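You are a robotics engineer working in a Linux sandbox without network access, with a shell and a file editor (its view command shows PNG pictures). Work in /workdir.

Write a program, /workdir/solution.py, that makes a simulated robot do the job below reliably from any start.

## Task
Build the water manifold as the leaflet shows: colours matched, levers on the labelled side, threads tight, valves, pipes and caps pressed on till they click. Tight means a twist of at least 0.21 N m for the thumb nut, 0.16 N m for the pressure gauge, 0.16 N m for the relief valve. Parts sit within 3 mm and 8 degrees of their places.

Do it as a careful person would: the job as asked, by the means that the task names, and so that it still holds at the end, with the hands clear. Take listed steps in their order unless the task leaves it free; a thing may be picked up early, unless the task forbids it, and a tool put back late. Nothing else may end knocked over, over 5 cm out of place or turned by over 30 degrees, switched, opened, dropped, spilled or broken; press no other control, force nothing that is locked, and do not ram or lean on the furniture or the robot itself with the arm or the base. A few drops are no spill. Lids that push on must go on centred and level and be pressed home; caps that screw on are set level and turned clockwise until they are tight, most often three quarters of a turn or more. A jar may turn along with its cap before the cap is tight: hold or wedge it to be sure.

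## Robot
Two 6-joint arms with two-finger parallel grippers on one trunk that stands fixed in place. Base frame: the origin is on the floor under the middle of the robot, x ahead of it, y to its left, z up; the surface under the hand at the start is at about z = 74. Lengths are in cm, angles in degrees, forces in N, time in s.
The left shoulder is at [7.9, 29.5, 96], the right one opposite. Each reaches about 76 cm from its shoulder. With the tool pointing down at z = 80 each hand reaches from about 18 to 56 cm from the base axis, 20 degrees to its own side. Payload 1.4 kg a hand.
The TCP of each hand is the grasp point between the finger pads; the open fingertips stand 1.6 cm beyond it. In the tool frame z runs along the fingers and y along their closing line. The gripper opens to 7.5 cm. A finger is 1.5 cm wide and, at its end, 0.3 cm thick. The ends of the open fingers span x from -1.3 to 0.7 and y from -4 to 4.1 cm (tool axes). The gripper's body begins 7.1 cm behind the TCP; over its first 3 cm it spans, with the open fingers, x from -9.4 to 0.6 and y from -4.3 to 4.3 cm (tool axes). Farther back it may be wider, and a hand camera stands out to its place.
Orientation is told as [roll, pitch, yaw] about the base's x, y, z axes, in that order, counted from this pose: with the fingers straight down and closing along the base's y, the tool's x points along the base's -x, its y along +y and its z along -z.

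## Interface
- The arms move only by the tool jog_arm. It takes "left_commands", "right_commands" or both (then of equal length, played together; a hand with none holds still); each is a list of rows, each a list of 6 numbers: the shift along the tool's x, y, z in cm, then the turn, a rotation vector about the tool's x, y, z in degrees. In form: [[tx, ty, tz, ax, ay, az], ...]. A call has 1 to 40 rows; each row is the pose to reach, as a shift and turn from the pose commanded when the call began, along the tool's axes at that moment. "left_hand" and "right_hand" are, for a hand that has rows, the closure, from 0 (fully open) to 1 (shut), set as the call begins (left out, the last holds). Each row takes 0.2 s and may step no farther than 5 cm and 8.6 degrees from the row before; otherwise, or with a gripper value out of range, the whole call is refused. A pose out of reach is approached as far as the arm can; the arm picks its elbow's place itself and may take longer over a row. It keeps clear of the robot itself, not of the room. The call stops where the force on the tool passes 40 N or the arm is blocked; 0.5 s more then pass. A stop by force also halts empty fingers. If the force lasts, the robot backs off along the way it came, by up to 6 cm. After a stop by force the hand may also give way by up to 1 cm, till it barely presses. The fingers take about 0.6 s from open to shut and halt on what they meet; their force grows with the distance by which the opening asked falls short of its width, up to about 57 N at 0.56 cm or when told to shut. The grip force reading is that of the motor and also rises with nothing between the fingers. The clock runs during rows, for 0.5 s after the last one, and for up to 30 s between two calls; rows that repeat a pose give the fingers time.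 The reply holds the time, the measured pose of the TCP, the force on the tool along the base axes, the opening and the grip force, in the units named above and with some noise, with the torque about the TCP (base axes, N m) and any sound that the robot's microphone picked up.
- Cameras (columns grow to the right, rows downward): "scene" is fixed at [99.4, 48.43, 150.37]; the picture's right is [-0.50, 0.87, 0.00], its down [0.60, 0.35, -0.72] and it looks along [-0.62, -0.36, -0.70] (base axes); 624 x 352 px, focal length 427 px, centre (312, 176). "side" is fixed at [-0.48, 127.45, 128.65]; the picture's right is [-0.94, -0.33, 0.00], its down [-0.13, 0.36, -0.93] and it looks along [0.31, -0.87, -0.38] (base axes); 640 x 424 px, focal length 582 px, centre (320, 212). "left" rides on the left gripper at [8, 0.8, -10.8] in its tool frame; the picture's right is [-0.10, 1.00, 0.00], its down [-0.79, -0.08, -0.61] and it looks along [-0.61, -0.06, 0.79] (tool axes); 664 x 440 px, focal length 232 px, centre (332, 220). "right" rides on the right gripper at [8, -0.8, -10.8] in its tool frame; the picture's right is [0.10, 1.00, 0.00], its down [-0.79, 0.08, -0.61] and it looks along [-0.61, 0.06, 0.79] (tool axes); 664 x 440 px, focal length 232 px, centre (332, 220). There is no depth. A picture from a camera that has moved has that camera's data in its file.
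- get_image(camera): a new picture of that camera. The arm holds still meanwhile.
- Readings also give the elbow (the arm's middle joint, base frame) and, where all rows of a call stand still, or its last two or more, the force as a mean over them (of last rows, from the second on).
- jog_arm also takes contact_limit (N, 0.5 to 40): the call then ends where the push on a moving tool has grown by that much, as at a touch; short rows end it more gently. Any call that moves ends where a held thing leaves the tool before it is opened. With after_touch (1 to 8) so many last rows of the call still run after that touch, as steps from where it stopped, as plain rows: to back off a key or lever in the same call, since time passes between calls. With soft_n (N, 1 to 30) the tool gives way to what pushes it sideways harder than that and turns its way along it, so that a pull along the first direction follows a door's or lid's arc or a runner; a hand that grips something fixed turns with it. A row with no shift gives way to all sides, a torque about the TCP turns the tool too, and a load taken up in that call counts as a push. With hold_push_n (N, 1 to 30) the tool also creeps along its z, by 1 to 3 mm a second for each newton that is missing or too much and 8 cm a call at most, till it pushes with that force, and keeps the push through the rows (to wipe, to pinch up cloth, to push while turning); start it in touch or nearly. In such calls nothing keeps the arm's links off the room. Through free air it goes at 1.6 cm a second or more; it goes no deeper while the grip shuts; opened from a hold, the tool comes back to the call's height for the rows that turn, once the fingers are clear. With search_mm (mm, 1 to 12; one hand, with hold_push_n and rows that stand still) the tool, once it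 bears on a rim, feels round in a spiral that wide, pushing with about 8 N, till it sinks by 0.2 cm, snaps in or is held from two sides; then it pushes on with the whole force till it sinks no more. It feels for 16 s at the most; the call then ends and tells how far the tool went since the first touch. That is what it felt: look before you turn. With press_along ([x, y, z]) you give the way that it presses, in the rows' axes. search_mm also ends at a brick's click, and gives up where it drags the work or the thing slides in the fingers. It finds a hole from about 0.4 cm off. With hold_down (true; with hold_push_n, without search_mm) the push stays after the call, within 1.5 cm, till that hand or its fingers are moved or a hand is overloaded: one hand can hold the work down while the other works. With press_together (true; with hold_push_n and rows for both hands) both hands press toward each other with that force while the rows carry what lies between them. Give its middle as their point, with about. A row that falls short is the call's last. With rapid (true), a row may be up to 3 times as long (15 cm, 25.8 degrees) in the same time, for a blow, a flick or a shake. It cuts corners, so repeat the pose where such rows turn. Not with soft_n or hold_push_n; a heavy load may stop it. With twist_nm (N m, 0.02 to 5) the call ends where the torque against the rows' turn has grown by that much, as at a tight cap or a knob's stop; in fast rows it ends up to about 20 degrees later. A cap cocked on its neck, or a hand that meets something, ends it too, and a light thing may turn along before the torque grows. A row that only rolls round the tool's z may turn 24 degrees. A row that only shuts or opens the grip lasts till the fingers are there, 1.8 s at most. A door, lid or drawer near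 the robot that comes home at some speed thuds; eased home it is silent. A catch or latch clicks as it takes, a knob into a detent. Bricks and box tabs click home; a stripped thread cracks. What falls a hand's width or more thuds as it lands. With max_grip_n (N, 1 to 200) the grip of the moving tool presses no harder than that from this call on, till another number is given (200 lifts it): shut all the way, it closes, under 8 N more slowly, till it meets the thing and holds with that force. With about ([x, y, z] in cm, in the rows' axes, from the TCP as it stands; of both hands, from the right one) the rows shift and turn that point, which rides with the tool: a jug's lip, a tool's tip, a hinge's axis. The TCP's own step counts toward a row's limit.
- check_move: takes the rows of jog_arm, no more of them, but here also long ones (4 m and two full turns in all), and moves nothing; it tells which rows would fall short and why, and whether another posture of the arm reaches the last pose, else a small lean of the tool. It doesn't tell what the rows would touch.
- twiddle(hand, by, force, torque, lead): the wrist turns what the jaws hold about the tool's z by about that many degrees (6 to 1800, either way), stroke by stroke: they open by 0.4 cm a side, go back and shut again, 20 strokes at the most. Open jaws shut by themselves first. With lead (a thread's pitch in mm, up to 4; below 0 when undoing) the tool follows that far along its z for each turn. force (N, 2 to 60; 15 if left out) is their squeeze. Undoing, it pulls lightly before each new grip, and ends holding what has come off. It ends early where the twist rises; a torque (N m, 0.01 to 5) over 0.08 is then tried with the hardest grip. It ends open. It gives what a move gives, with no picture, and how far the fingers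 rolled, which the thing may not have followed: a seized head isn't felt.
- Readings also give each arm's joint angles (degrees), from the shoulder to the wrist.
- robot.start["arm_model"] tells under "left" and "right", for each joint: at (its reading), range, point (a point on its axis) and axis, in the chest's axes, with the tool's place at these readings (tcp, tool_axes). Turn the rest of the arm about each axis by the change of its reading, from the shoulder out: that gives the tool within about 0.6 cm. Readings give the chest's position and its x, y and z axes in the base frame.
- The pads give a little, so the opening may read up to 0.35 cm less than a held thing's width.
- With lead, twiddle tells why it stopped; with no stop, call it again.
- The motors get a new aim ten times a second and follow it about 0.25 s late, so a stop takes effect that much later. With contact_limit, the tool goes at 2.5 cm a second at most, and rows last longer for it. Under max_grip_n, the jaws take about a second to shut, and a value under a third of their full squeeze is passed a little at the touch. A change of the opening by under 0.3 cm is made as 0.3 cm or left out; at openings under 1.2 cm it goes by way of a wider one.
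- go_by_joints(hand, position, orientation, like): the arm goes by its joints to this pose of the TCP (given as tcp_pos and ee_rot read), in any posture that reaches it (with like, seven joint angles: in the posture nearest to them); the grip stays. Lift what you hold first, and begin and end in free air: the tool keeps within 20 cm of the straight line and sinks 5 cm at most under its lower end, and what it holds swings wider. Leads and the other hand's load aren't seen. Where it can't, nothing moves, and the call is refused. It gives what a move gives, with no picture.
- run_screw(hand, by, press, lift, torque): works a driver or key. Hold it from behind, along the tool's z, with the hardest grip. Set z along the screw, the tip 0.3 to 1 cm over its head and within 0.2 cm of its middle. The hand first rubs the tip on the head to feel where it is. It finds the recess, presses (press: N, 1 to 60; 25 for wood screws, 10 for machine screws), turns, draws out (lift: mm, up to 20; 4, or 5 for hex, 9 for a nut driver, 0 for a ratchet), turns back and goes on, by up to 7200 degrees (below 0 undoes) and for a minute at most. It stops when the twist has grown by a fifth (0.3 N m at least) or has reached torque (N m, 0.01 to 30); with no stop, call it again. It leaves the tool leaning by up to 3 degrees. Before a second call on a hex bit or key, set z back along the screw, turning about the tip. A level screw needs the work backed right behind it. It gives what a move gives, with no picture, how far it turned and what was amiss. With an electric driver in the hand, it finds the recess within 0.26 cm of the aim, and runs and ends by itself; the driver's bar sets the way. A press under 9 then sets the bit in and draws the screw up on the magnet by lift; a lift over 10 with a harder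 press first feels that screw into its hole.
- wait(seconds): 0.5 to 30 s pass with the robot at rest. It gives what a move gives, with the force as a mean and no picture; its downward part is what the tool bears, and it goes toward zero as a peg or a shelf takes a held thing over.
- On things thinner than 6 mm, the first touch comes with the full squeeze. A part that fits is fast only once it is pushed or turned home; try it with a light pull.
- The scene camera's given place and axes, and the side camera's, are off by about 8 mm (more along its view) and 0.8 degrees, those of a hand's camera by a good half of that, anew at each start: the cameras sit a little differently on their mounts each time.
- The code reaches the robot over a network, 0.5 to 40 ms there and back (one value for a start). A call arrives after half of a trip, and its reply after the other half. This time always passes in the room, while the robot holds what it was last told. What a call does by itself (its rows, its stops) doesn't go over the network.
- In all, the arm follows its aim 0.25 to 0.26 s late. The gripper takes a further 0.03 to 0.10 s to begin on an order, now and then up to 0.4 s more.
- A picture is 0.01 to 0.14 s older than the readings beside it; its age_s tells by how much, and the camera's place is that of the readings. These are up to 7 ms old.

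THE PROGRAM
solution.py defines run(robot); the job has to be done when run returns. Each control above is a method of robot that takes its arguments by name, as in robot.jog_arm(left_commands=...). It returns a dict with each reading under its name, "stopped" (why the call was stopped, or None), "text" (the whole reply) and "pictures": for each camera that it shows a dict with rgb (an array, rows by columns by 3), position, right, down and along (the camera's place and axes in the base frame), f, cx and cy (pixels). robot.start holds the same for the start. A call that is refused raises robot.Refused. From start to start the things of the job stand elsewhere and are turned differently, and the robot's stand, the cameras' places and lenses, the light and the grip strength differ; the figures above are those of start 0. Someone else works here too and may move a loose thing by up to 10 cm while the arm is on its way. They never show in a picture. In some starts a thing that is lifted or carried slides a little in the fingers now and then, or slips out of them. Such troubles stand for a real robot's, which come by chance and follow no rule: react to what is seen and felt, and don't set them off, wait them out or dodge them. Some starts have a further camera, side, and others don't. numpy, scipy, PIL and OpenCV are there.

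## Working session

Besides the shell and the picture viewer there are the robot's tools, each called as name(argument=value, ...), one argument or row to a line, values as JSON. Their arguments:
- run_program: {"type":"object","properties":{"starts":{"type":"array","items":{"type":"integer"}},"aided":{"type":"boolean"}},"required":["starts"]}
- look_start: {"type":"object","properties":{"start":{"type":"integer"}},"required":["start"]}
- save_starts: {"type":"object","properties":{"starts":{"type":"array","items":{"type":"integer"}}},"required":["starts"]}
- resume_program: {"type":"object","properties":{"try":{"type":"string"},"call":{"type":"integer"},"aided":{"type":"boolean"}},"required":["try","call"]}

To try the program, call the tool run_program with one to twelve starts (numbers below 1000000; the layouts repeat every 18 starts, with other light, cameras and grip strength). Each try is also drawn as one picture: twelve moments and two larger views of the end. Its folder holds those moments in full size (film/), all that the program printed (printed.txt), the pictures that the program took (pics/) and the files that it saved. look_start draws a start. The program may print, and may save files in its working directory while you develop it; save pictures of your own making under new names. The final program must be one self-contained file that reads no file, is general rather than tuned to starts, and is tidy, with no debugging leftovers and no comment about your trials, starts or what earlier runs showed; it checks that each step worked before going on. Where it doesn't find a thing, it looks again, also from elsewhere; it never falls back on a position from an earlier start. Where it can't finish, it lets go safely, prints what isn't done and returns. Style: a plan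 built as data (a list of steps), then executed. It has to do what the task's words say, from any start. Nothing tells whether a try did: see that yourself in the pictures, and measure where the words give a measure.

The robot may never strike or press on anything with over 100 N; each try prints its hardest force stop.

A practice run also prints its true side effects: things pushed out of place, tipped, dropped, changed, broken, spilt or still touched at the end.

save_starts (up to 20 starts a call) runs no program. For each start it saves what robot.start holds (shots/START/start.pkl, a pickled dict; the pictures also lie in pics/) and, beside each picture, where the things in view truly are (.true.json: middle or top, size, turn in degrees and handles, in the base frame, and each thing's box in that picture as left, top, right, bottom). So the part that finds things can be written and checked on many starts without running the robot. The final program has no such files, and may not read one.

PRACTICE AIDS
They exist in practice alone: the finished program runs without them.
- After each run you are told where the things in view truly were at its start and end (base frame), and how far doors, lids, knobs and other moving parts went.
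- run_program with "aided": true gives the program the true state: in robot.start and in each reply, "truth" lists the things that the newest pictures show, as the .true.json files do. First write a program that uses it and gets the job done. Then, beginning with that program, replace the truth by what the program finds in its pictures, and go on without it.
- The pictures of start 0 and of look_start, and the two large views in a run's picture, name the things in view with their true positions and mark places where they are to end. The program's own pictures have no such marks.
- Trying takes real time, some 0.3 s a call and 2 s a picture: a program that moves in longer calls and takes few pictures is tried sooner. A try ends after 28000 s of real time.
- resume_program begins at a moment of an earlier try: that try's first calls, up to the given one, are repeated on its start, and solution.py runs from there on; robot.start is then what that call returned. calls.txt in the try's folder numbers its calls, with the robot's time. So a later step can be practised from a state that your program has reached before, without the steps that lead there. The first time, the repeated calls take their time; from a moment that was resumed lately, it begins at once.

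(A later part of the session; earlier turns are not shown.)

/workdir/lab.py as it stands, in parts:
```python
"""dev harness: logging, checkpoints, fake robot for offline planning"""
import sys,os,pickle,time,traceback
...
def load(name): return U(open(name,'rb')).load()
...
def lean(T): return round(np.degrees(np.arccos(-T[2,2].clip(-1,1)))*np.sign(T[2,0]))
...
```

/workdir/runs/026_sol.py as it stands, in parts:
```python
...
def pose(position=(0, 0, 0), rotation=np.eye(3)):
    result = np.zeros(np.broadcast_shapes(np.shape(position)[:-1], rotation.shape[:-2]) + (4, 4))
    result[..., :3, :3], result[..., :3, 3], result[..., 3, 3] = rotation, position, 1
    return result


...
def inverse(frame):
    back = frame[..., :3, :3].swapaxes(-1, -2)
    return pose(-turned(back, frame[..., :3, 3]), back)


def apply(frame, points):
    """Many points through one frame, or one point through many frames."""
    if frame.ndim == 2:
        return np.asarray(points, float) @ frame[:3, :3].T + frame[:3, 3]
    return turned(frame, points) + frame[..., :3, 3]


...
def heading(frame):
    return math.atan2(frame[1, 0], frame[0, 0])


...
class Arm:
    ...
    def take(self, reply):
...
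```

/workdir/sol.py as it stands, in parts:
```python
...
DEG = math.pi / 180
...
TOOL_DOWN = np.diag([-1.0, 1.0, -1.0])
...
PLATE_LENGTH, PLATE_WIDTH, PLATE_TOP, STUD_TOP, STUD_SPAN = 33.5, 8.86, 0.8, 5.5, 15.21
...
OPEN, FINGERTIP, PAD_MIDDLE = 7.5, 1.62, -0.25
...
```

```bash
cd /workdir && grep -E "inspect|checkpoint ==" runs/026_start36/dbg.txt | cut -c1-140 | sed 's/checkpoint //; s/ real.*//' ; awk -F'[][]' '$2>=1040 && $2<=1082' runs/026_start36/dbg.txt | cut -c1-190
```

```text
[120] == spacer at the inlet end
[160]   inspect [55, 55, 25] 67 [0.12 0.16 0.   0.05 0.02 0.16] mount 134 149 T(0.1 15.2 0.9 t0 y92)
[160] == spacer at the far end
[205]   inspect [65, 38, 26] 75 [-0.28 -0.22 -0.   -0.    0.04  0.16] mount 0 0 T(0.1 -15.3 0.9 t0 y163)
[205] == bar
[247]   inspect [695, 707, 96] 966 [-0.04 -0.4  -0.07 -0.12  0.09  0.12] mount 143 154 T(-1.3 0.1 3.1 t0 y-90)
[247] == thumb nut at the inlet end
[364]   inspect [49, 18, 3] 72 [-0.75 -1.46  0.   -0.09  0.    0.13] mount 201 328 T(0.0 15.2 3.5 t0 y65)
[364] == thumb nut at the far end
[504]   inspect [52, 60, 55] 68 [ 0.27 -0.15  0.    0.01  0.01  0.5 ] mount 95 173 T(0.1 -15.2 3.9 t0 y-77)
[504] == thumb nut at the far end
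[522] == thumb nut at the far end
[629]   inspect [40, 35, 34] 68 [-0.35  0.07 -0.    0.01  0.02  0.04] mount 35 53 T(0.0 -15.2 3.7 t0 y-17)
[629] == pressure gauge
[708]   inspect [119, 44, 38] 181 [ 0.59  0.05  0.    0.04 -0.03  0.02] mount 365 536 
[708] == relief valve
[846]   inspect [55, 40, 35] 163 [0.02 1.39 0.   0.05 0.03 0.05] mount 72 147 
[849]   inspect [98, 96, 34] 139 [-0.21  2.01  0.    0.01  0.01  0.08] mount 278 440 
[849] == valve 1
[932]   inspect [105, 121, 88] 185 [-0.27 -0.15 -0.66  0.02 -0.01  0.51] mount 149 406 T(-0.4 6.9 6.4 t0 y-126)
[932] == valve 2
[1026] == valve 3
[1082]   inspect [103, 61, 64] 146 [ 0.42 -0.43  1.36 -0.01  0.01  0.05] mount 414 780 T(-0.4 -2.3 5.9 t0 y-88)
[1082] == valve 4
[1228]   inspect [92, 75, 61] 144 [ 0.16 -0.14  0.11  0.01  0.    0.08] mount 392 717 T(-0.3 -6.8 5.9 t0 y-89)
[1228] == valve 1
[1267]   inspect [58, 39, 33] 120 [-0.17  0.08  2.41  0.03  0.    0.04] mount 302 498 T(-0.5 6.9 5.9 t0 y-110)
[1267] == valve 2
[1332]   inspect [105, 103, 69] 141 [ 0.01 -0.18  0.86  0.02 -0.05  0.07] mount 399 753 T(-0.5 2.2 5.9 t0 y-88)
[1332] == pipe 1
[1348] == pipe 2
[1405]   inspect [16, 18, 15] 41 [-0.41  0.22  0.   -0.01  0.01 -0.04] mount 132 302 T(0.1 2.2 9.5 t0 y-158)
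[1408]   inspect [89, 42, 41] 108 [-0.15 -0.37  0.   -0.01 -0.    0.06] mount 271 590 T(0.1 2.2 9.5 t0 y-158)
[1408] == pipe 3
[1467]   inspect [65, 64, 39] 87 [-0.35 -0.15 -0.    0.   -0.01  0.07] mount 349 584 T(0.2 -2.3 9.4 t0 y-69)
[1467] == pipe 4
[1522]   inspect [85, 74, 40] 89 [-0.48 -0.73 -0.    0.    0.    0.05] mount 345 589 
[1522] == pipe 1
[1580]   inspect [78, 75, 42] 109 [-0.33  0.02  0.    0.01 -0.03  0.13] mount 416 751 T(0.0 6.7 9.5 t0 y-42)
[1582] == pipe 2
[1619]   inspect [54, 35, 25] 92 [ 0.45 -1.4  -0.   -0.01  0.01 -0.04] mount 355 633 T(0.0 2.2 9.4 t1 y-150)
[1619] == pipe 1
[1650]   inspect [54, 35, 28] 88 [ 0.2  -0.34 -0.   -0.02 -0.02 -0.12] mount 395 649 T(0.0 6.7 9.4 t0 y-29)
[1650] == cap 1
[1706]   inspect [74, 73, 20] 76 [-0.38  0.43 -0.    0.03  0.02  0.16] mount 273 528 T(0.0 6.7 15.0 t0 y-54)
[1706] == cap 2
[1769]   inspect [72, 69, 13] 75 [-1.19  1.51 -0.    0.09 -0.    0.15] mount 383 634 T(0.1 2.2 15.0 t0 y-55)
[1769] == cap 3
[1826]   inspect [57, 26, 19] 74 [-0.12  0.57 -0.    0.06 -0.01  0.01] mount 409 666 T(0.2 -2.3 15.0 t0 y-55)
[1826] == cap 4
[1881]   inspect [68, 68, 16] 72 [ 0.13  0.82 -0.    0.1  -0.06  0.04] mount 370 607 T(0.2 -2.3 15.0 t0 y-55)
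[1042]   held 124 0.82 [ 0.17  0.17  0.1  -0.01 -0.01  0.05] | other 123 [ 0.2   0.26  0.03 -0.02 -0.01  0.06] 2.32
[1045]   held 107 0.71 [ 0.08  0.24  0.27 -0.   -0.    0.03] | other 106 [ 0.13  0.24  0.37 -0.02 -0.    0.05] 2.32
[1045]   mount 426 790 [-0.    0.97  1.18  0.4  -0.02  0.06]
[1049]   held 125 0.83 [-0.13 -0.01 -0.08  0.02  0.   -0.02] | other 104 [ 0.03 -0.01  0.05 -0.01 -0.    0.01] 2.32
[1049]   mount 378 835 [ 0.02  1.03  1.09  0.35 -0.15  0.06]
[1054]     step [0. 0.] [ 0.04  0.16 -0.06  0.03 -0.03  2.14] push -0.29 F[ 0. -0. -0.] T(-0.4 -2.3 8.0 t1 y-88)
[1055]     step [0. 0.] [ 0.05  0.07 -0.01  0.02  0.01  1.92] push -0.22 F[ 6. -5. -0.] T(-0.4 -2.3 7.7 t1 y-88)
[1056]     step [0. 0.] [ 0.05  0.06 -0.04  0.02  0.02  1.61] push -0.01 F[-2.  2. -1.] T(-0.4 -2.3 7.5 t1 y-88)
[1057]     step [0. 0.] [-0.02 -0.05 -0.04  0.03  0.01  1.41] push 0.1 F[ 2. -1. -0.] T(-0.4 -2.3 7.3 t0 y-88)
[1058]     step [0. 0.] [-0.02 -0.05  0.01  0.01  0.03  1.24] push 0.23 F[ 0.  0. -1.] T(-0.4 -2.3 7.1 t0 y-88)
[1059]     step [0. 0.] [-0.09 -0.25  0.04  0.08  0.02  1.09] push 0.48 F[ 3. -3.  1.] T(-0.4 -2.3 7.0 t0 y-88)
[1060]     sink [-0.26 -0.38 -0.1   0.06 -0.    1.04] push 0.75 F[-0. -0.  2.] T(-0.4 -2.3 6.9 t1 y-88)
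[1061]     press 4 [-0.26 -0.44 -0.    0.12 -0.08  1.15] trim [0.13 0.19 0.04] [-0.01 -0.01] F[-6.  4.  2.] [-0.01 -0.06  0.02] None  T(-0.4 -2.3 6.9 t0 y-88)
[1062]     press 6 [-0.28 -0.37  0.04  0.16 -0.07  1.2 ] trim [0.26 0.41 0.04] [-0.04  0.03] F[-2. -0.  4.] [ 0.01 -0.03  0.  ] None  T(-0.4 -2.3 6.9 t0 y-88)
[1063]     press 8 [-0.11 -0.27 -0.05  0.18 -0.13  1.17] trim [0.4  0.59 0.02] [-0.09  0.06] F[-6.  4.  5.] [-0.05 -0.03 -0.05] None  T(-0.4 -2.3 6.9 t0 y-88)
[1064]     press 10 [-0.24 -0.01  0.05  0.23 -0.1   1.18] trim [0.45 0.73 0.05] [-0.15  0.13] F[-4.  2.  7.] [ 0.   -0.13  0.  ] None  T(-0.4 -2.3 6.8 t0 y-88)
[1065]     press 12 [-0.07  0.09  0.06  0.22 -0.12  0.9 ] trim [0.57 0.74 0.02] [-0.24  0.17] F[0. 0. 9.] [-0.02 -0.05 -0.07] None  T(-0.4 -2.3 6.5 t0 y-88)
[1066]     press 14 [-0.32 -0.16  0.09  0.25 -0.11  0.82] trim [ 0.61  0.69 -0.01] [-0.33  0.23] F[-3.  2. 11.] [-0.03 -0.1  -0.01] None  T(-0.4 -2.3 6.4 t0 y-88)
[1067]     press 16 [-0.37 -0.51 -0.11  0.18 -0.27  0.88] trim [ 0.77  0.77 -0.05] [-0.42  0.28] F[-3.  2. 13.] [-0.03 -0.08 -0.05] None  T(-0.4 -2.3 6.4 t0 y-88)
[1068]     press 18 [-0.24 -0.23 -0.    0.26 -0.15  0.93] trim [0.95 1.03 0.  ] [-0.49  0.42] F[-2.  1. 16.] [-0.02 -0.1  -0.07] None  T(-0.4 -2.3 6.4 t0 y-88)
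[1069]     press 20 [-0.49 -0.38 -0.07  0.27 -0.2   0.98] trim [1.07 1.14 0.  ] [-0.59  0.49] F[ 1. -2. 18.] [-0.05 -0.11 -0.04] None  T(-0.4 -2.3 6.4 t0 y-88)
[1070]     press 22 [-0.42 -0.41 -0.    0.21 -0.13  0.87] trim [1.32 1.33 0.04] [-0.7   0.59] F[ 1. -2. 20.] [-0.07 -0.15 -0.04] None  T(-0.4 -2.3 6.3 t0 y-88)
[1071]     press 24 [-0.42 -0.34 -0.07  0.21 -0.15  0.89] trim [1.53 1.54 0.04] [-0.78  0.66] F[-1.  0. 21.] [-0.04 -0.14 -0.02] None  T(-0.4 -2.3 6.3 t0 y-88)
[1072]     press 26 [-0.43 -0.35  0.07  0.19 -0.15  0.72] trim [1.74 1.71 0.07] [-0.85  0.73] F[-3.  0. 22.] [-0.1  -0.26 -0.03] None  T(-0.4 -2.3 6.1 t0 y-88)
[1073]     press 28 [-0.35 -0.26  0.24  0.22 -0.19  0.54] trim [1.95 1.88 0.04] [-0.92  0.8 ] F[ 2. -2. 24.] [-0.11 -0.24 -0.06] None heard: snap T(-0.4 -2.3 5.9 t0 y-88)
[1074]     press 30 [-0.19  0.04  0.25  0.14 -0.19  0.2 ] trim [ 2.13  2.01 -0.09] [-1.   0.9] F[-1. -1. 24.] [-0.04 -0.24 -0.06] None  T(-0.4 -2.3 5.9 t0 y-88)
[1075]     press 17 [-0.38 -0.64  0.29  0.23 -0.12  0.4 ] trim [ 2.22  1.99 -0.21] [-1.05  0.99] F[ 4. -4. 16.] [0.14 0.16 0.04] None  T(-0.4 -2.3 5.9 t0 y-88)
[1076]     press 7 [-0.08 -0.11  0.45  0.06  0.08  0.19] trim [ 2.41  2.31 -0.35] [-1.13  1.05] F[-3.  2.  2.] [-0.05 -0.22  0.03] None  T(-0.4 -2.3 5.9 t0 y-88)
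[1077]     press 0 [ 0.07 -0.04  0.27 -0.03  0.03  0.04] trim [ 2.45  2.36 -0.58] [-1.14  1.01] F[-2.  2. -4.] [-0.09 -0.11  0.02] None  T(-0.4 -2.3 5.9 t0 y-88)
[1082]   inspect [103, 61, 64] 146 [ 0.42 -0.43  1.36 -0.01  0.01  0.05] mount 414 780 T(-0.4 -2.3 5.9 t0 y-88)
[1082] checkpoint == valve 4 real 3489 cpu 47 sim 1695.4
[1082]  carry green lever valve [42.18 39.87 75.73] -0.0 l w3.49 -5>-5 stop[33. -9.]
```

```bash
cd /workdir && awk -F'[][]' '($2>=1332 && $2<=1348) || ($2>=1522 && $2<=1582) || ($2>=504 && $2<=522) || ($2>=990 && $2<=1026)' runs/026_start36/dbg.txt | cut -c1-200 | grep -v "step \["; cat tmp/p2.py
```

```text
[504]   inspect [52, 60, 55] 68 [ 0.27 -0.15  0.    0.01  0.01  0.5 ] mount 95 173 T(0.1 -15.2 3.9 t0 y-77)
[504] TROUBLE thumb nut at the far end the thumb nut is not home yet
[504] checkpoint == thumb nut at the far end real 1697 cpu 31 sim 849.5
[504]  carry thumb nut [46.34 -9.58 78.72] 1.0 r w2.72 -15>-15
[507]   track thumb nut 0.82 0.95 [ 0.01  0.01  0.    0.18  0.08 -0.07]
[512]   track thumb nut 0.82 0.85 [ 0.01 -0.    0.    0.01  0.02 -0.02]
[521]   down [ 0.05 -0.27  0.11  0.1   0.    0.03] open 5.41 F[-0. -0. -1.]
[522]   shut 3.38 2.72 [ 0.35 -0.48 -2.39  0.28  0.07  0.06]
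[522] TROUBLE thumb nut at the far end the fingers did not shut on the thumb nut as they should
[522] checkpoint == thumb nut at the far end real 1729 cpu 32 sim 869.2
[522]  carry thumb nut [46.54 -9.48 78.62] 1.0 r w2.72 5>5
[1001]   held 99 0.61 [ 0.27 -0.1   0.07 -0.   -0.01  0.08] | other 72 [-0.27 -0.26 -0.26  0.19 -0.01  0.17] 3.46
[1001]   mount 275 438 [ 0.05  0.28  0.33  0.25 -0.29  0.39]
[1009]    !! right stopped in row 1 (right hand): the arm was blocked (hand on something outside); the commanded pose is now the measured one  [-0.6 -0.3 -0.7]
[1009] TROUBLE valve 2 the right arm was stopped: stopped in row 1 (right hand): the arm was blocked (hand on something outside); the commanded pose is now the measured one
[1013]   held 96 0.58 [ 0.64 -0.07  0.45 -0.03 -0.01  0.03] | other 92 [ 0.64  4.29  0.16  0.1  -0.02 -0.09] 3.46
[1023]     sink [ 0.9  -0.9   0.18  0.24  0.52  0.21] push 0.47 F[-2. -3.  3.] T(-11.4 10.1 0.0 t1 y-135)
[1026] checkpoint == valve 3 real 3358 cpu 45 sim 1637.8
[1026]  carry white lever valve [46.64 29.7  77.05] 1.0 l w2.34 -20>-20
[1332]   inspect [105, 103, 69] 141 [ 0.01 -0.18  0.86  0.02 -0.05  0.07] mount 399 753 T(-0.5 2.2 5.9 t0 y-88)
[1332] checkpoint == pipe 1 real 3946 cpu 55 sim 1948.0
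[1332]  carry blue pipe [ 50.1  -23.92  77.82] 1.0 r w1.55 -45>-45
[1336]   track blue pipe 0.97 0.86 [ 0.19  0.09 -0.   -0.    0.15  0.07]
[1336]   rivals [ 0.97 -0.28 -0.13 -0.28]
[1341]   track blue pipe 0.84 0.79 [-0.06 -0.16  0.   -0.01 -0.04  0.02]
[1345]   down [ 0.    0.23 -0.34  0.05 -0.02  0.07] open 4.56 F[ 2.  2. -2.]
[1346]   shut 2.09 1.55 [ 0.07 -0.06 -0.24  0.03  0.01  0.08]
[1346] TROUBLE pipe 1 the fingers did not shut on the blue pipe as they should
[1348] checkpoint == pipe 2 real 3969 cpu 55 sim 1968.2
[1348]  carry red pipe [ 47.96 -45.99  74.88] 0.03 r w1.8 -33>55
[1522]   inspect [85, 74, 40] 89 [-0.48 -0.73 -0.    0.    0.    0.05] mount 345 589 
[1522] checkpoint == pipe 1 real 4275 cpu 60 sim 2128.7
[1522]  carry blue pipe [ 50.1  -23.84  77.84] 1.0 r w1.55 -45>-45
[1525]   track blue pipe 0.85 0.77 [-0.04  0.08 -0.   -0.01 -0.1   0.04]
[1525]   rivals [ 0.86 -0.38 -0.2  -0.38]
[1531]   track blue pipe 0.9 0.8 [-0.02 -0.03 -0.    0.04 -0.01  0.01]
[1535]   down [-0.2   0.04 -0.12 -0.07 -0.01  0.01] open 4.56 F[-0.  0.  0.]
[1536]   shut 1.87 1.55 [-0.17  0.14 -0.13 -0.08  0.    0.  ]
[1540]   held 70 0.8 [ 0.17 -0.59 -0.17 -0.16 -0.03  0.05] | other 68 [  0.16 -11.74  -0.02  -0.36  -0.03   0.25] 1.87
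[1543]   held 69 0.78 [ 0.3   0.16 -0.2  -0.01 -0.04  0.  ] | other 31 [ -0.21 -13.96   0.08  -0.76   0.02   0.66] 1.84
[1543]   mount 480 906 [-0.1   0.87  0.25  0.24 -0.24 -0.04]
[1551]   held 70 0.8 [ 0.08 -0.14 -0.15 -0.03 -0.    0.03] | other 69 [ 0.05  0.46 -0.14 -0.03 -0.    0.03] 1.85
[1551]   mount 439 857 [ 0.01  0.7   0.5   0.07 -0.09 -0.01]
[1567]     sink [ 0.5  -0.43  0.12 -0.02  0.01  0.13] push 0.13 F[-0.  1.  1.] T(-0.1 6.7 9.5 t1 y-43)
[1568]     sink [ 0.59 -0.71  0.25  0.07 -0.    0.08] push 0.68 F[0. 2. 4.] T(0.0 6.7 9.5 t2 y-42)
[1569]     press 4 [ 0.18 -0.12  0.01  0.09  0.03  0.24] trim [-0.3   0.35 -0.07] [-0.04  0.03] F[-3. -2.  4.] [ 0.01 -0.01  0.  ] None  T(0.0 6.7 9.5 t1 y-43)
[1570]     press 6 [ 0.2  -0.12  0.09  0.11  0.09  0.31] trim [-0.39  0.41 -0.07] [-0.05  0.02] F[-1. -2.  6.] [ 0.02 -0.01  0.02] None  T(0.0 6.7 9.5 t1 y-43)
[1571]     press 8 [ 0.16  0.07 -0.03  0.09  0.16  0.41] trim [-0.48  0.47 -0.12] [-0.07 -0.03] F[1. 2. 8.] [-0.01  0.02  0.07] None  T(0.0 6.7 9.5 t0 y-43)
[1572]     press 10 [ 0.12  0.25 -0.15  0.02  0.12  0.36] trim [-0.56  0.44 -0.1 ] [-0.08 -0.11] F[-1. -1. 10.] [ 0.02 -0.07  0.03] None  T(0.0 6.7 9.5 t0 y-43)
[1573]     press 12 [ 0.27  0.08 -0.19  0.04  0.11  0.43] trim [-0.62  0.32 -0.03] [-0.05 -0.17] F[ 0. -0. 13.] [-0.02 -0.05  0.05] None  T(0.0 6.7 9.5 t1 y-43)
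[1574]     press 14 [ 0.59 -0.15 -0.28  0.1   0.12  0.53] trim [-0.76  0.28  0.06] [-0.04 -0.23] F[ 2.  2. 14.] [-0.06 -0.11 -0.01] None  T(0.0 6.7 9.5 t1 y-43)
[1575]    !! right stopped in row 1 (right hand): the arm was blocked; the commanded pose is now the measured one  [-0.1 -0.7  1.1]
[1575]     press 16 [ 1.36 -1.39 -0.61  0.55  0.43  1.26] trim [-1.05  0.35  0.21] [-0.05 -0.3 ] F[-0. -1.  1.] [ 0.03 -0.04 -0.08] stopped in row 1 (right hand): the arm was blocked; the commanded po
[1580]   inspect [78, 75, 42] 109 [-0.33  0.02  0.    0.01 -0.03  0.13] mount 416 751 T(0.0 6.7 9.5 t0 y-42)
[1580] TROUBLE pipe 1 the blue pipe is not home yet
[1582] checkpoint == pipe 2 real 4384 cpu 61 sim 2186.8
[1582]  carry red pipe [45.68  7.64 86.95] 1.0 l w1.8 -20>-20
from lab import *
import glob,lab
def sim(run,verbose=False):
    cks=sorted(int(f.split('_')[-1][:-4]) for f in glob.glob(run+'/ck_*.pkl'))
    lab.ROBOT[0]=None; lab._LOG[0]=sys.stdout; job=load(f'{run}/ck_{cks[0]}.pkl')[1]; sc=job.scene; job.labels=list(LABELLED); G=inverse(sc.trunk)
    print(run[-11:],apply(G,sc.plate[:3,3])[:2],[k.name for k in sc.missing()]); T=time.process_time(); hops=0
    for step in PLAN:
        for f in step*2:
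            if f.name in job.done: continue
            k=job.kind_for(f); place=job.place_for(f); goal=sc.plate@place
            ps=[p for p in sc.parts if p.kind is k and not p.mounted]
            if not ps: p=Part(k,goal); sc.parts.append(p); out=None
            else:
                p=min(ps,key=lambda p:size(p.centre-goal[:3,3])); out=[]; t=time.process_time(); up=('up' if p.frame[2,2]>.9 else 'ly')+str(apply(G,p.centre)[:2].round())
                try:
                    for hop in range(5):
                        c=plan_carry(job.arms,sc,p,goal,f.joint.rise+1.5,f.joint.spins,[]); out.append(carry_text(c)); p.frame=c.end; hops+=1
                        if c.final: break
                    else: out.append('LOOP')
                except Trouble as e: out.append('FAIL')
                if verbose or len(out)>1 or 'FAIL' in out or abs(lean(c.end@c.grasp.frame))>35: print('  ',f.name,up,' | '.join(out),round(time.process_time()-t))
                if 'FAIL' in out and not job.shunned.get(f.name): job.shunned[f.name]=1; continue
            p.frame,p.mounted=goal,True; job.parts[f.name]=p; job.done.add(f.name)
    print('   hops',hops,'cpu',round(time.process_time()-T))
if __name__=='__main__':
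    for a in sys.argv[1:]:
        for r in sorted(glob.glob('/workdir/runs/'+a)): sim(r)
```

```bash
cd /workdir && cat > tmp/q2.py <<'E'
from lab import *
import lab
run='runs/026_start36'
L={x[0]:x for x in rec.load(run)}
job=load(run+'/ck_629.pkl')[1]; sc=job.scene
bar=sc.plate@pose((0,0,3.0))
def show(n,side,end):
    arm=job.arms[side]; arm.take(L[n][3]); T=arm.tool
    stud=apply(sc.plate,(0,end*STUD_SPAN,4.5)); s=apply(inverse(T),stud)
    out=[]
    for x in (-1.25,0,1.25):
        p=apply(inverse(T),apply(bar,(x,end*12.87,2.8))); p[1]-=s[1] if arm.width<2.8 else 0
        out.append(np.array([p[0],abs(p[1])-arm.width/2,FINGERTIP-p[2]]))
    yaw=heading(T@inverse(pose(rotation=TOOL_DOWN)))/DEG
    print(n,'w',arm.width,'yaw',round(yaw),'lean',lean(T),'stud in tool',s,'corners',*out,'M',arm.moment,(L[n][3]['stopped'] or '')[:20])
for n in (280,349,351,352,353,354): show(n,0,1)
for n in (446,471,472,479,483,487,492,493,496,499,521,522): show(n,1,-1)
for n in range(541,626):
    if L[n][1]=='jog_arm' and (L[n][2].get('twist_nm') or n%9==0): show(n,1,-1)
E
./py tmp/q2.py
```

```text
280 w 2.68 yaw -117 lean -15 stud in tool [-0.08  0.15  1.95] corners [-2.98 -1.26  0.25] [-2.38 -0.17  0.4 ] [-1.77  0.91  0.55] M [-0.1  -0.31  0.07] 
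349 w 2.65 yaw -117 lean -15 stud in tool [-0.26  0.16  1.31] corners [-3.16 -1.25  0.89] [-2.56 -0.16  1.04] [-1.96  0.93  1.18] M [0.06 0.26 0.09] 
351 w 2.68 yaw -116 lean -14 stud in tool [-0.34  0.14  1.32] corners [-3.23 -1.27  0.9 ] [-2.63 -0.18  1.04] [-2.04  0.91  1.18] M [0.27 0.34 0.11] 
352 w 4.28 yaw -57 lean -15 stud in tool [-0.32 -0.02  1.3 ] corners [-2.01  0.13  1.22] [-2.61 -0.95  1.06] [-3.22 -2.04  0.9 ] M [-0.02  0.04 -0.04] 
353 w 2.5 yaw -116 lean -14 stud in tool [-0.3   0.16  1.28] corners [-3.19 -1.19  0.94] [-2.6  -0.1   1.08] [-2.01  1.    1.22] M [0.31 0.14 0.14] 
354 w 4.3 yaw -57 lean -15 stud in tool [-0.23  0.01  1.29] corners [-1.93  0.08  1.22] [-2.53 -1.    1.05] [-3.13 -2.09  0.88] M [-0.01  0.07 -0.05] 
446 w 2.68 yaw 65 lean -16 stud in tool [-0.1  -0.    1.78] corners [-1.85  0.85  0.74] [-2.43 -0.24  0.55] [-3.   -1.33  0.36] M [-0.03  0.17  0.07] 
471 w 2.68 yaw 64 lean -16 stud in tool [-0.21  0.09  1.52] corners [-1.96  0.85  1.03] [-2.54 -0.24  0.84] [-3.12 -1.33  0.64] M [0.02 0.12 0.08] 
472 w 4.28 yaw 124 lean -14 stud in tool [-0.27 -0.16  1.53] corners [-3.16 -1.83  0.69] [-2.54 -0.75  0.82] [-1.92  0.32  0.94] M [ 0.07 -0.03 -0.06] 
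479 w 2.54 yaw 64 lean -16 stud in tool [-0.3   0.11  1.5 ] corners [-2.05  0.92  1.05] [-2.63 -0.17  0.86] [-3.21 -1.26  0.66] M [0.01 0.23 0.06] 
483 w 2.68 yaw 64 lean -16 stud in tool [-0.21  0.13  1.4 ] corners [-1.96  0.85  1.16] [-2.54 -0.24  0.96] [-3.12 -1.33  0.76] M [-0.04  0.12  0.09] 
487 w 2.65 yaw 65 lean -16 stud in tool [-0.14  0.09  1.46] corners [-1.9   0.86  1.11] [-2.47 -0.23  0.9 ] [-3.05 -1.32  0.69] M [0.23 0.21 0.12] 
492 w 2.52 yaw 64 lean -16 stud in tool [-0.16  0.09  1.4 ] corners [-1.91  0.92  1.19] [-2.49 -0.17  0.98] [-3.06 -1.26  0.77] M [0.24 0.55 0.01] 
493 w 4.34 yaw 124 lean -14 stud in tool [-0.17 -0.03  1.36] corners [-3.05 -1.97  0.88] [-2.42 -0.9   0.98] [-1.8   0.18  1.08] M [ 0.01 -0.02 -0.07] 
496 w 2.68 yaw 67 lean -17 stud in tool [0.03 0.18 1.37] corners [-1.82  0.78  1.15] [-2.35 -0.34  0.95] [-2.88 -1.23  0.74] M [-0.05 -0.02 -0.03] stopped in row 15 (r
499 w 2.68 yaw 64 lean -17 stud in tool [0.02 0.14 1.36] corners [-1.73  0.85  1.19] [-2.31 -0.23  0.97] [-2.89 -1.32  0.76] M [0.59 0.32 0.47] 
521 w 5.38 yaw 63 lean -15 stud in tool [ 0.07 -0.1   1.39] corners [-1.62 -0.53  1.11] [-2.22 -1.61  0.96] [-2.83 -2.68  0.8 ] M [0.   0.   0.04] 
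522 w 3.38 yaw 66 lean -14 stud in tool [-0.12 -0.17  1.41] corners [-1.89  0.33  1.09] [-2.45 -0.78  0.95] [-3.01 -1.5   0.81] M [ 0.14 -0.19  0.5 ] 
542 w 2.52 yaw -86 lean 4 stud in tool [-0.25 -0.37  1.22] corners [ 2.19 -0.05  1.54] [ 2.17 -1.22  1.52] [2.16 0.03 1.51] M [-0.23 -0.08  0.04] 
547 w 2.66 yaw -87 lean 4 stud in tool [-0.14 -0.35  1.17] corners [ 2.28 -0.1   1.61] [ 2.28 -1.31  1.59] [ 2.28 -0.06  1.57] M [-0.04  0.05  0.05] 
549 w 3.06 yaw -12 lean 4 stud in tool [ 0.33 -0.05  1.14] corners [2.24 0.36 1.64] [1.03 0.69 1.71] [-0.17  1.03  1.79] M [ 0.01  0.   -0.03] 
551 w 2.63 yaw -87 lean 4 stud in tool [-0.15 -0.31  1.21] corners [ 2.26 -0.07  1.59] [ 2.27 -1.31  1.57] [ 2.27 -0.06  1.54] M [-0.3   0.47  0.11] 
556 w 2.5 yaw -87 lean 4 stud in tool [-0.03 -0.35  1.18] corners [ 2.37 -0.01  1.64] [ 2.38 -1.24  1.6 ] [2.39 0.01 1.57] M [-0.25  0.1   0.08] 
558 w 3.01 yaw -12 lean 3 stud in tool [ 0.25 -0.12  1.24] corners [2.15 0.3  1.57] [0.95 0.64 1.64] [-0.25  0.97  1.71] M [0.02 0.05 0.  ] 
561 w 2.68 yaw -88 lean 4 stud in tool [-0.11 -0.31  1.13] corners [ 2.28 -0.1   1.69] [ 2.3  -1.33  1.65] [ 2.32 -0.09  1.6 ] M [-0.19  0.28  0.03] 
566 w 2.54 yaw -88 lean 4 stud in tool [-0.2  -0.35  1.14] corners [ 2.18 -0.03  1.7 ] [ 2.21 -1.26  1.65] [ 2.23 -0.01  1.6 ] M [-0.21  0.4   0.06] 
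567 w 3.02 yaw -13 lean 2 stud in tool [ 0.33 -0.06  1.05] corners [2.23 0.33 1.77] [1.03 0.68 1.82] [-0.16  1.03  1.86] M [-0.03 -0.08 -0.09] 
571 w 2.68 yaw -89 lean 3 stud in tool [-0.06 -0.25  1.11] corners [ 2.29 -0.05  1.75] [ 2.33 -1.3   1.71] [ 2.38 -0.13  1.66] M [-0.12  0.64  0.07] 
576 w 2.66 yaw -84 lean 3 stud in tool [ 0.17 -0.26  1.11] corners [ 2.61 -0.24  1.76] [ 2.55 -1.17  1.73] [2.48 0.08 1.69] M [-0.02  0.52 -0.09] stopped in row 18 (r
584 w 2.68 yaw -64 lean 2 stud in tool [ 0.17 -0.26  1.06] corners [ 2.83 -1.11  1.82] [ 2.36 -0.42  1.8 ] [1.88 0.74 1.78] M [-0.23  0.38 -0.05] stopped in row 14 (r
585 w 2.68 yaw -66 lean 2 stud in tool [ 0.04 -0.26  1.04] corners [ 2.7  -1.04  1.82] [ 2.25 -0.47  1.79] [1.81 0.7  1.77] M [-0.34  0.7   0.09] 
594 w 2.68 yaw -80 lean 3 stud in tool [ 0.07 -0.25  1.02] corners [ 2.58 -0.41  1.84] [ 2.44 -1.03  1.81] [2.3  0.21 1.77] M [-0.05  0.61  0.07] 
603 w 2.97 yaw -12 lean 3 stud in tool [ 0.36 -0.14  0.98] corners [2.22 0.33 1.84] [1.01 0.65 1.89] [-0.2   0.97  1.95] M [-0.05 -0.08 -0.12] 
605 w 2.63 yaw -60 lean 2 stud in tool [ 0.24 -0.22  1.01] corners [ 2.92 -1.28  1.85] [ 2.35 -0.23  1.84] [1.79 0.88 1.83] M [-0.18  0.48 -0.09] stopped in row 14 (r
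612 w 2.63 yaw -70 lean 2 stud in tool [ 0.07 -0.26  1.03] corners [ 2.71 -0.8   1.81] [ 2.36 -0.63  1.8 ] [2.01 0.57 1.78] M [-0.17  0.13  0.06] 
621 w 2.63 yaw -85 lean 3 stud in tool [ 0.13 -0.29  1.04] corners [ 2.58 -0.2   1.8 ] [ 2.53 -1.18  1.76] [2.48 0.06 1.72] M [-0.09  0.51  0.06] 
```

```bash
cd /workdir && awk -F'[][]' '($2>=523 && $2<=629)' runs/026_start36/dbg.txt | grep -v '!!' | cut -c1-150 | sed 's/stopped in row \([0-9]*\).*/STOP \1/'
```

```text
[525]   track thumb nut 0.68 0.87 [-0.   -0.   -0.    0.03 -0.2   0.01]
[529]   track thumb nut 0.67 0.78 [ 0.02 -0.01 -0.    0.01  0.03 -0.01]
[538]   down [ 0.24 -0.37 -0.03  0.06  0.09  0.21] open 3.31 F[-0. -1. -1.]
[539]   shut 2.54 2.72 [-0.31 -0.14  0.12 -0.08 -0.12  0.22]
[540]     sink [ 0.44 -0.3  -0.11  0.05  0.03  0.32] push 0.72 F[9. 4. 3.] T(0.1 -15.2 3.9 t0 y-80)
[541]     sink [ 0.64 -0.76 -0.07  0.04  0.03  0.33] push 0.81 F[3. 1. 3.] T(0.1 -15.2 3.9 t0 y-81)
[541]   screw span 75 opening 3.04 height 0.33
[542]     stroke 75 [-0.47 -0.04  0.68  0.06 -0.03  0.06] [-0.23 -0.08  0.04] 2.52 F[4. 1. 2.] None T(0.1 -15.2 3.9 t0 y-156)
[547]     stroke 150 [-0.68 -0.15  0.08  0.02 -0.09  0.03] [-0.04  0.05  0.05] 2.66 F[ 2. -1.  4.] None T(0.1 -15.2 3.8 t0 y129)
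[551]     stroke 225 [-0.99 -0.56 -0.44 -0.   -0.13  0.09] [-0.3   0.47  0.11] 2.63 F[ 9.  1. -0.] None T(0.1 -15.2 3.8 t0 y56)
[556]     stroke 300 [-1.28 -0.87 -0.55 -0.   -0.17  0.08] [-0.25  0.1   0.08] 2.5 F[ 4. -2.  3.] None T(0.1 -15.2 3.8 t0 y-23)
[561]     stroke 375 [-1.08 -1.16 -0.88 -0.01 -0.16  0.07] [-0.19  0.28  0.03] 2.68 F[ 5. -0.  3.] None T(0.1 -15.2 3.8 t0 y-97)
[566]     stroke 450 [-1.29 -1.67 -0.9  -0.06  0.07  0.11] [-0.21  0.4   0.06] 2.54 F[ 5. -1.  2.] None T(0.1 -15.2 3.7 t0 y-160)
[571]     stroke 525 [-1.93 -1.18 -1.95 -0.07 -0.2   0.09] [-0.12  0.64  0.07] 2.68 F[ 5. -2.  2.] None T(0.1 -15.2 3.7 t0 y135)
[576]     stroke 597 [-2.4  -1.3  -0.01 -0.03 -0.4   0.1 ] [-0.02  0.52 -0.09] 2.66 F[-1. -1. -2.] STOP 18
[577]     tighten 73.6 [-2.   -1.13 -0.46 -0.02 -0.33  0.05] [-0.18  0.37  0.09] 0.39
[578]     tighten 75.1 [-1.96 -1.09 -0.32 -0.01 -0.37  0.07] [-0.09  0.37  0.02] 0.39
[579]     tighten 76.6 [-1.82 -1.05 -0.14 -0.   -0.39  0.08] [-0.05  0.17  0.  ] 0.39
[584]     stroke 650 [-3.   -2.02 -0.02  0.06 -0.27  0.08] [-0.23  0.38 -0.05] 2.68 F[ 0.  0. -1.] STOP 14
[585]     tighten 54.0 [-2.52 -2.04 -0.09 -0.01 -0.16  0.07] [-0.34  0.7   0.09] 0.39
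[586]     tighten 55.5 [-2.5  -2.05 -0.51 -0.03 -0.18  0.05] [-0.14  0.61  0.06] 0.39
[587]     tighten 57.0 [-2.46 -2.06 -0.4  -0.01 -0.18  0.09] [-0.34  0.75  0.  ] 0.39
[588]     tighten 58.5 [-2.45 -1.98 -0.31 -0.02 -0.18  0.08] [-0.34  0.67  0.03] 0.39
[589]     tighten 60.0 [-2.35 -1.87 -0.28 -0.03 -0.17  0.08] [-0.37  0.66  0.07] 0.39
[590]     tighten 61.5 [-2.46 -1.73 -0.22 -0.02 -0.21  0.07] [-0.27  0.24  0.05] 0.39
[591]     tighten 63.0 [-2.44 -1.66 -0.04 -0.01 -0.22  0.06] [-0.18  0.04  0.03] 0.39
[592]     tighten 64.5 [-2.34 -1.48 -0.02 -0.03 -0.21  0.09] [-0.28  0.18  0.03] 0.39
[593]     tighten 66.0 [-2.25 -1.39 -0.85 -0.04 -0.24  0.06] [-0.22  0.4   0.07] 0.39
[594]     tighten 67.5 [-2.22 -1.43 -0.93 -0.04 -0.28  0.04] [-0.05  0.61  0.07] 0.39
[595]     tighten 69.0 [-2.19 -1.28 -0.42 -0.02 -0.28  0.05] [-0.07  0.14  0.02] 0.39
[596]     tighten 70.5 [-1.97 -1.3  -0.94 -0.05 -0.3   0.04] [-0.17  0.61 -0.01] 0.39
[597]     tighten 72.0 [-1.82 -1.45 -0.99 -0.03 -0.33  0.08] [-0.17  0.79  0.06] 0.39
[598]     tighten 73.5 [-1.79 -1.22 -0.38 -0.03 -0.33  0.07] [-0.12  0.21  0.04] 0.39
[599]     tighten 75.0 [-1.76 -1.18 -0.43 -0.02 -0.35  0.07] [-0.02  0.13  0.05] 0.39
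[600]     tighten 76.5 [-1.74 -1.15 -0.63 -0.03 -0.36  0.07] [-0.13  0.28  0.06] 0.39
[605]     stroke 698 [-2.69 -2.05 -0.01  0.07 -0.31  0.05] [-0.18  0.48 -0.09] 2.63 F[-1.  0. -0.] STOP 14
[606]     tighten 49.8 [-2.32 -1.99  0.31  0.05 -0.2   0.08] [-0.34  0.63  0.04] 0.39
[607]     tighten 51.3 [-2.33 -1.91  0.21  0.04 -0.19  0.06] [-0.03  0.2   0.12] 0.39
[608]     tighten 52.8 [-2.32 -1.82  0.23  0.02 -0.19  0.06] [-0.06  0.21  0.04] 0.39
[609]     tighten 54.3 [-2.42 -1.77 -0.2   0.02 -0.22  0.07] [-0.16  0.54  0.1 ] 0.39
[610]     tighten 55.8 [-2.4  -1.69  0.11  0.02 -0.22  0.05] [-0.05  0.19  0.02] 0.39
[611]     tighten 57.3 [-2.43 -1.52  0.01  0.01 -0.22  0.06] [-0.12  0.06  0.08] 0.39
[612]     tighten 58.8 [-2.41 -1.44  0.1   0.01 -0.22  0.07] [-0.17  0.13  0.06] 0.39
[613]     tighten 60.3 [-2.34 -1.55 -0.16  0.01 -0.25  0.06] [-0.06  0.14  0.08] 0.39
[614]     tighten 61.8 [-2.31 -1.49  0.24  0.01 -0.24  0.07] [-0.1   0.06  0.05] 0.39
[615]     tighten 63.3 [-2.19 -1.49 -0.39  0.01 -0.26  0.08] [-0.15  0.36  0.09] 0.39
[616]     tighten 64.8 [-2.15 -1.43 -0.   -0.   -0.27  0.07] [-0.11  0.07  0.06] 0.39
[617]     tighten 66.3 [-2.02 -1.45 -0.31 -0.02 -0.29  0.06] [-0.11  0.15  0.06] 0.39
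[618]     tighten 67.8 [-2.11 -1.31 -0.06  0.01 -0.32  0.08] [-0.01  0.06  0.08] 0.39
[619]     tighten 69.3 [-1.98 -1.34 -0.41  0.01 -0.35  0.08] [-0.12  0.21  0.04] 0.39
[620]     tighten 70.8 [-1.95 -1.3  -0.31 -0.   -0.35  0.07] [-0.08  0.16  0.07] 0.39
[621]     tighten 72.3 [-1.72 -1.34 -0.61 -0.01 -0.36  0.08] [-0.09  0.51  0.06] 0.39
[622]     tighten 73.8 [-1.71 -1.11 -0.72 -0.01 -0.39  0.06] [-0.05 -0.02  0.09] 0.39
[623]     tighten 75.3 [-1.78 -1.18 -0.82 -0.01 -0.38  0.07] [0.03 0.25 0.03] 0.39
[624]     tighten 76.8 [-1.56 -1.25 -1.14 -0.03 -0.38  0.11] [0.07 0.63 0.06] 0.39
[629]   inspect [40, 35, 34] 68 [-0.35  0.07 -0.    0.01  0.02  0.04] mount 35 53 T(0.0 -15.2 3.7 t0 y-17)
[629] checkpoint == pressure gauge real 2236 cpu 34 sim 1029.2
[629]  carry pressure gauge [ 31.15 -21.96  77.07] 1.0 l w4.55 -30>-30
```

```bash
cd /workdir && cat > tmp/q3.py <<'E'
from lab import *
H=pickle.load(open('tmp/hist.pkl','rb'))
print(type(H),len(H)); x=H[281] if not isinstance(H,dict) else H.get(281); print(type(x), [type(y) for y in x] if hasattr(x,'__iter__') else '')
print(x)
E
./py tmp/q3.py 2>&1 | head -40
```

```text
<class 'list'> 1478
<class 'tuple'> [<class 'int'>, <class 'str'>, <class 'numpy.ndarray'>, <class 'numpy.ndarray'>, <class 'dict'>, <class 'int'>]
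(428, 'right', array([[  0.48,  -0.87,  -0.11,  45.72],
       [ -0.83,  -0.49,   0.25, -10.91],
       [ -0.27,  -0.03,  -0.96,  81.06],
       [  0.  ,   0.  ,   0.  ,   1.  ]]), array([[  0.48,  -0.87,  -0.1 ,  45.77],
       [ -0.84,  -0.49,   0.24, -10.99],
       [ -0.26,  -0.03,  -0.96,  81.5 ],
       [  0.  ,   0.  ,   0.  ,   1.  ]]), {'stopped': None, 'text': "time: 684.5\nleft_tcp_pos: [27.21, 42.37, 98.33]\nleft_ee_rot: [2.2, -0.6, 24.0]\nleft_ft_force: [1.5, 0.5, 0.8]\nleft_moment: [-0.03, -0.03, 0.01]\nleft_width: 7.51\nleft_gripper_force: 0.1\nleft_joint angles: [-28.1, 3.0, 0.0, 100.7, 75.5, 92.2, -4.0]\nleft_elbow: [9.0, 31.61, 122.4]\nright_tcp_pos: [45.77, -10.99, 81.5]\nright_ee_rot: [-2.0, -15.1, 120.0]\nright_ft_force: [1.4, 0.7, 2.4]\nright_moment: [-0.04, 0.05, 0.02]\nright_width: 2.66\nright_gripper_force: 57.0\nright_joint angles: [25.4, 42.8, 0.0, 82.6, 53.8, 74.8, -94.2]\nright_elbow: [24.01, -21.49, 115.4]\nright joints allow a turn about the tool's z of: [220.0, -20.0]\nchest position: [0.01, -0.01, 96.01]\nchest axes: [[1.0, 0.0, 0.0001], [0.0, 1.0, 0.0], [-0.0001, 0.0, 1.0]]", 'time': 684.5, 'left_tcp_pos': [27.21, 42.37, 98.33], 'left_ee_rot': [2.2, -0.6, 24.0], 'left_ft_force': [1.5, 0.5, 0.8], 'left_moment': [-0.03, -0.03, 0.01], 'left_width': 7.51, 'left_gripper_force': 0.1, 'left_joint angles': [-28.1, 3.0, 0.0, 100.7, 75.5, 92.2, -4.0], 'left_elbow': [9.0, 31.61, 122.4], 'right_tcp_pos': [45.77, -10.99, 81.5], 'right_ee_rot': [-2.0, -15.1, 120.0], 'right_ft_force': [1.4, 0.7, 2.4], 'right_moment': [-0.04, 0.05, 0.02], 'right_width': 2.66, 'right_gripper_force': 57.0, 'right_joint angles': [25.4, 42.8, 0.0, 82.6, 53.8, 74.8, -94.2], 'right_elbow': [24.01, -21.49, 115.4], "right joints allow a turn about the tool's z of": [220.0, -20.0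], 'chest position': [0.01, -0.01, 96.01], 'chest axes': [[1.0, 0.0, 0.0001], [0.0, 1.0, 0.0], [-0.0001, 0.0, 1.0]], 'pictures': {}}, 1)
```

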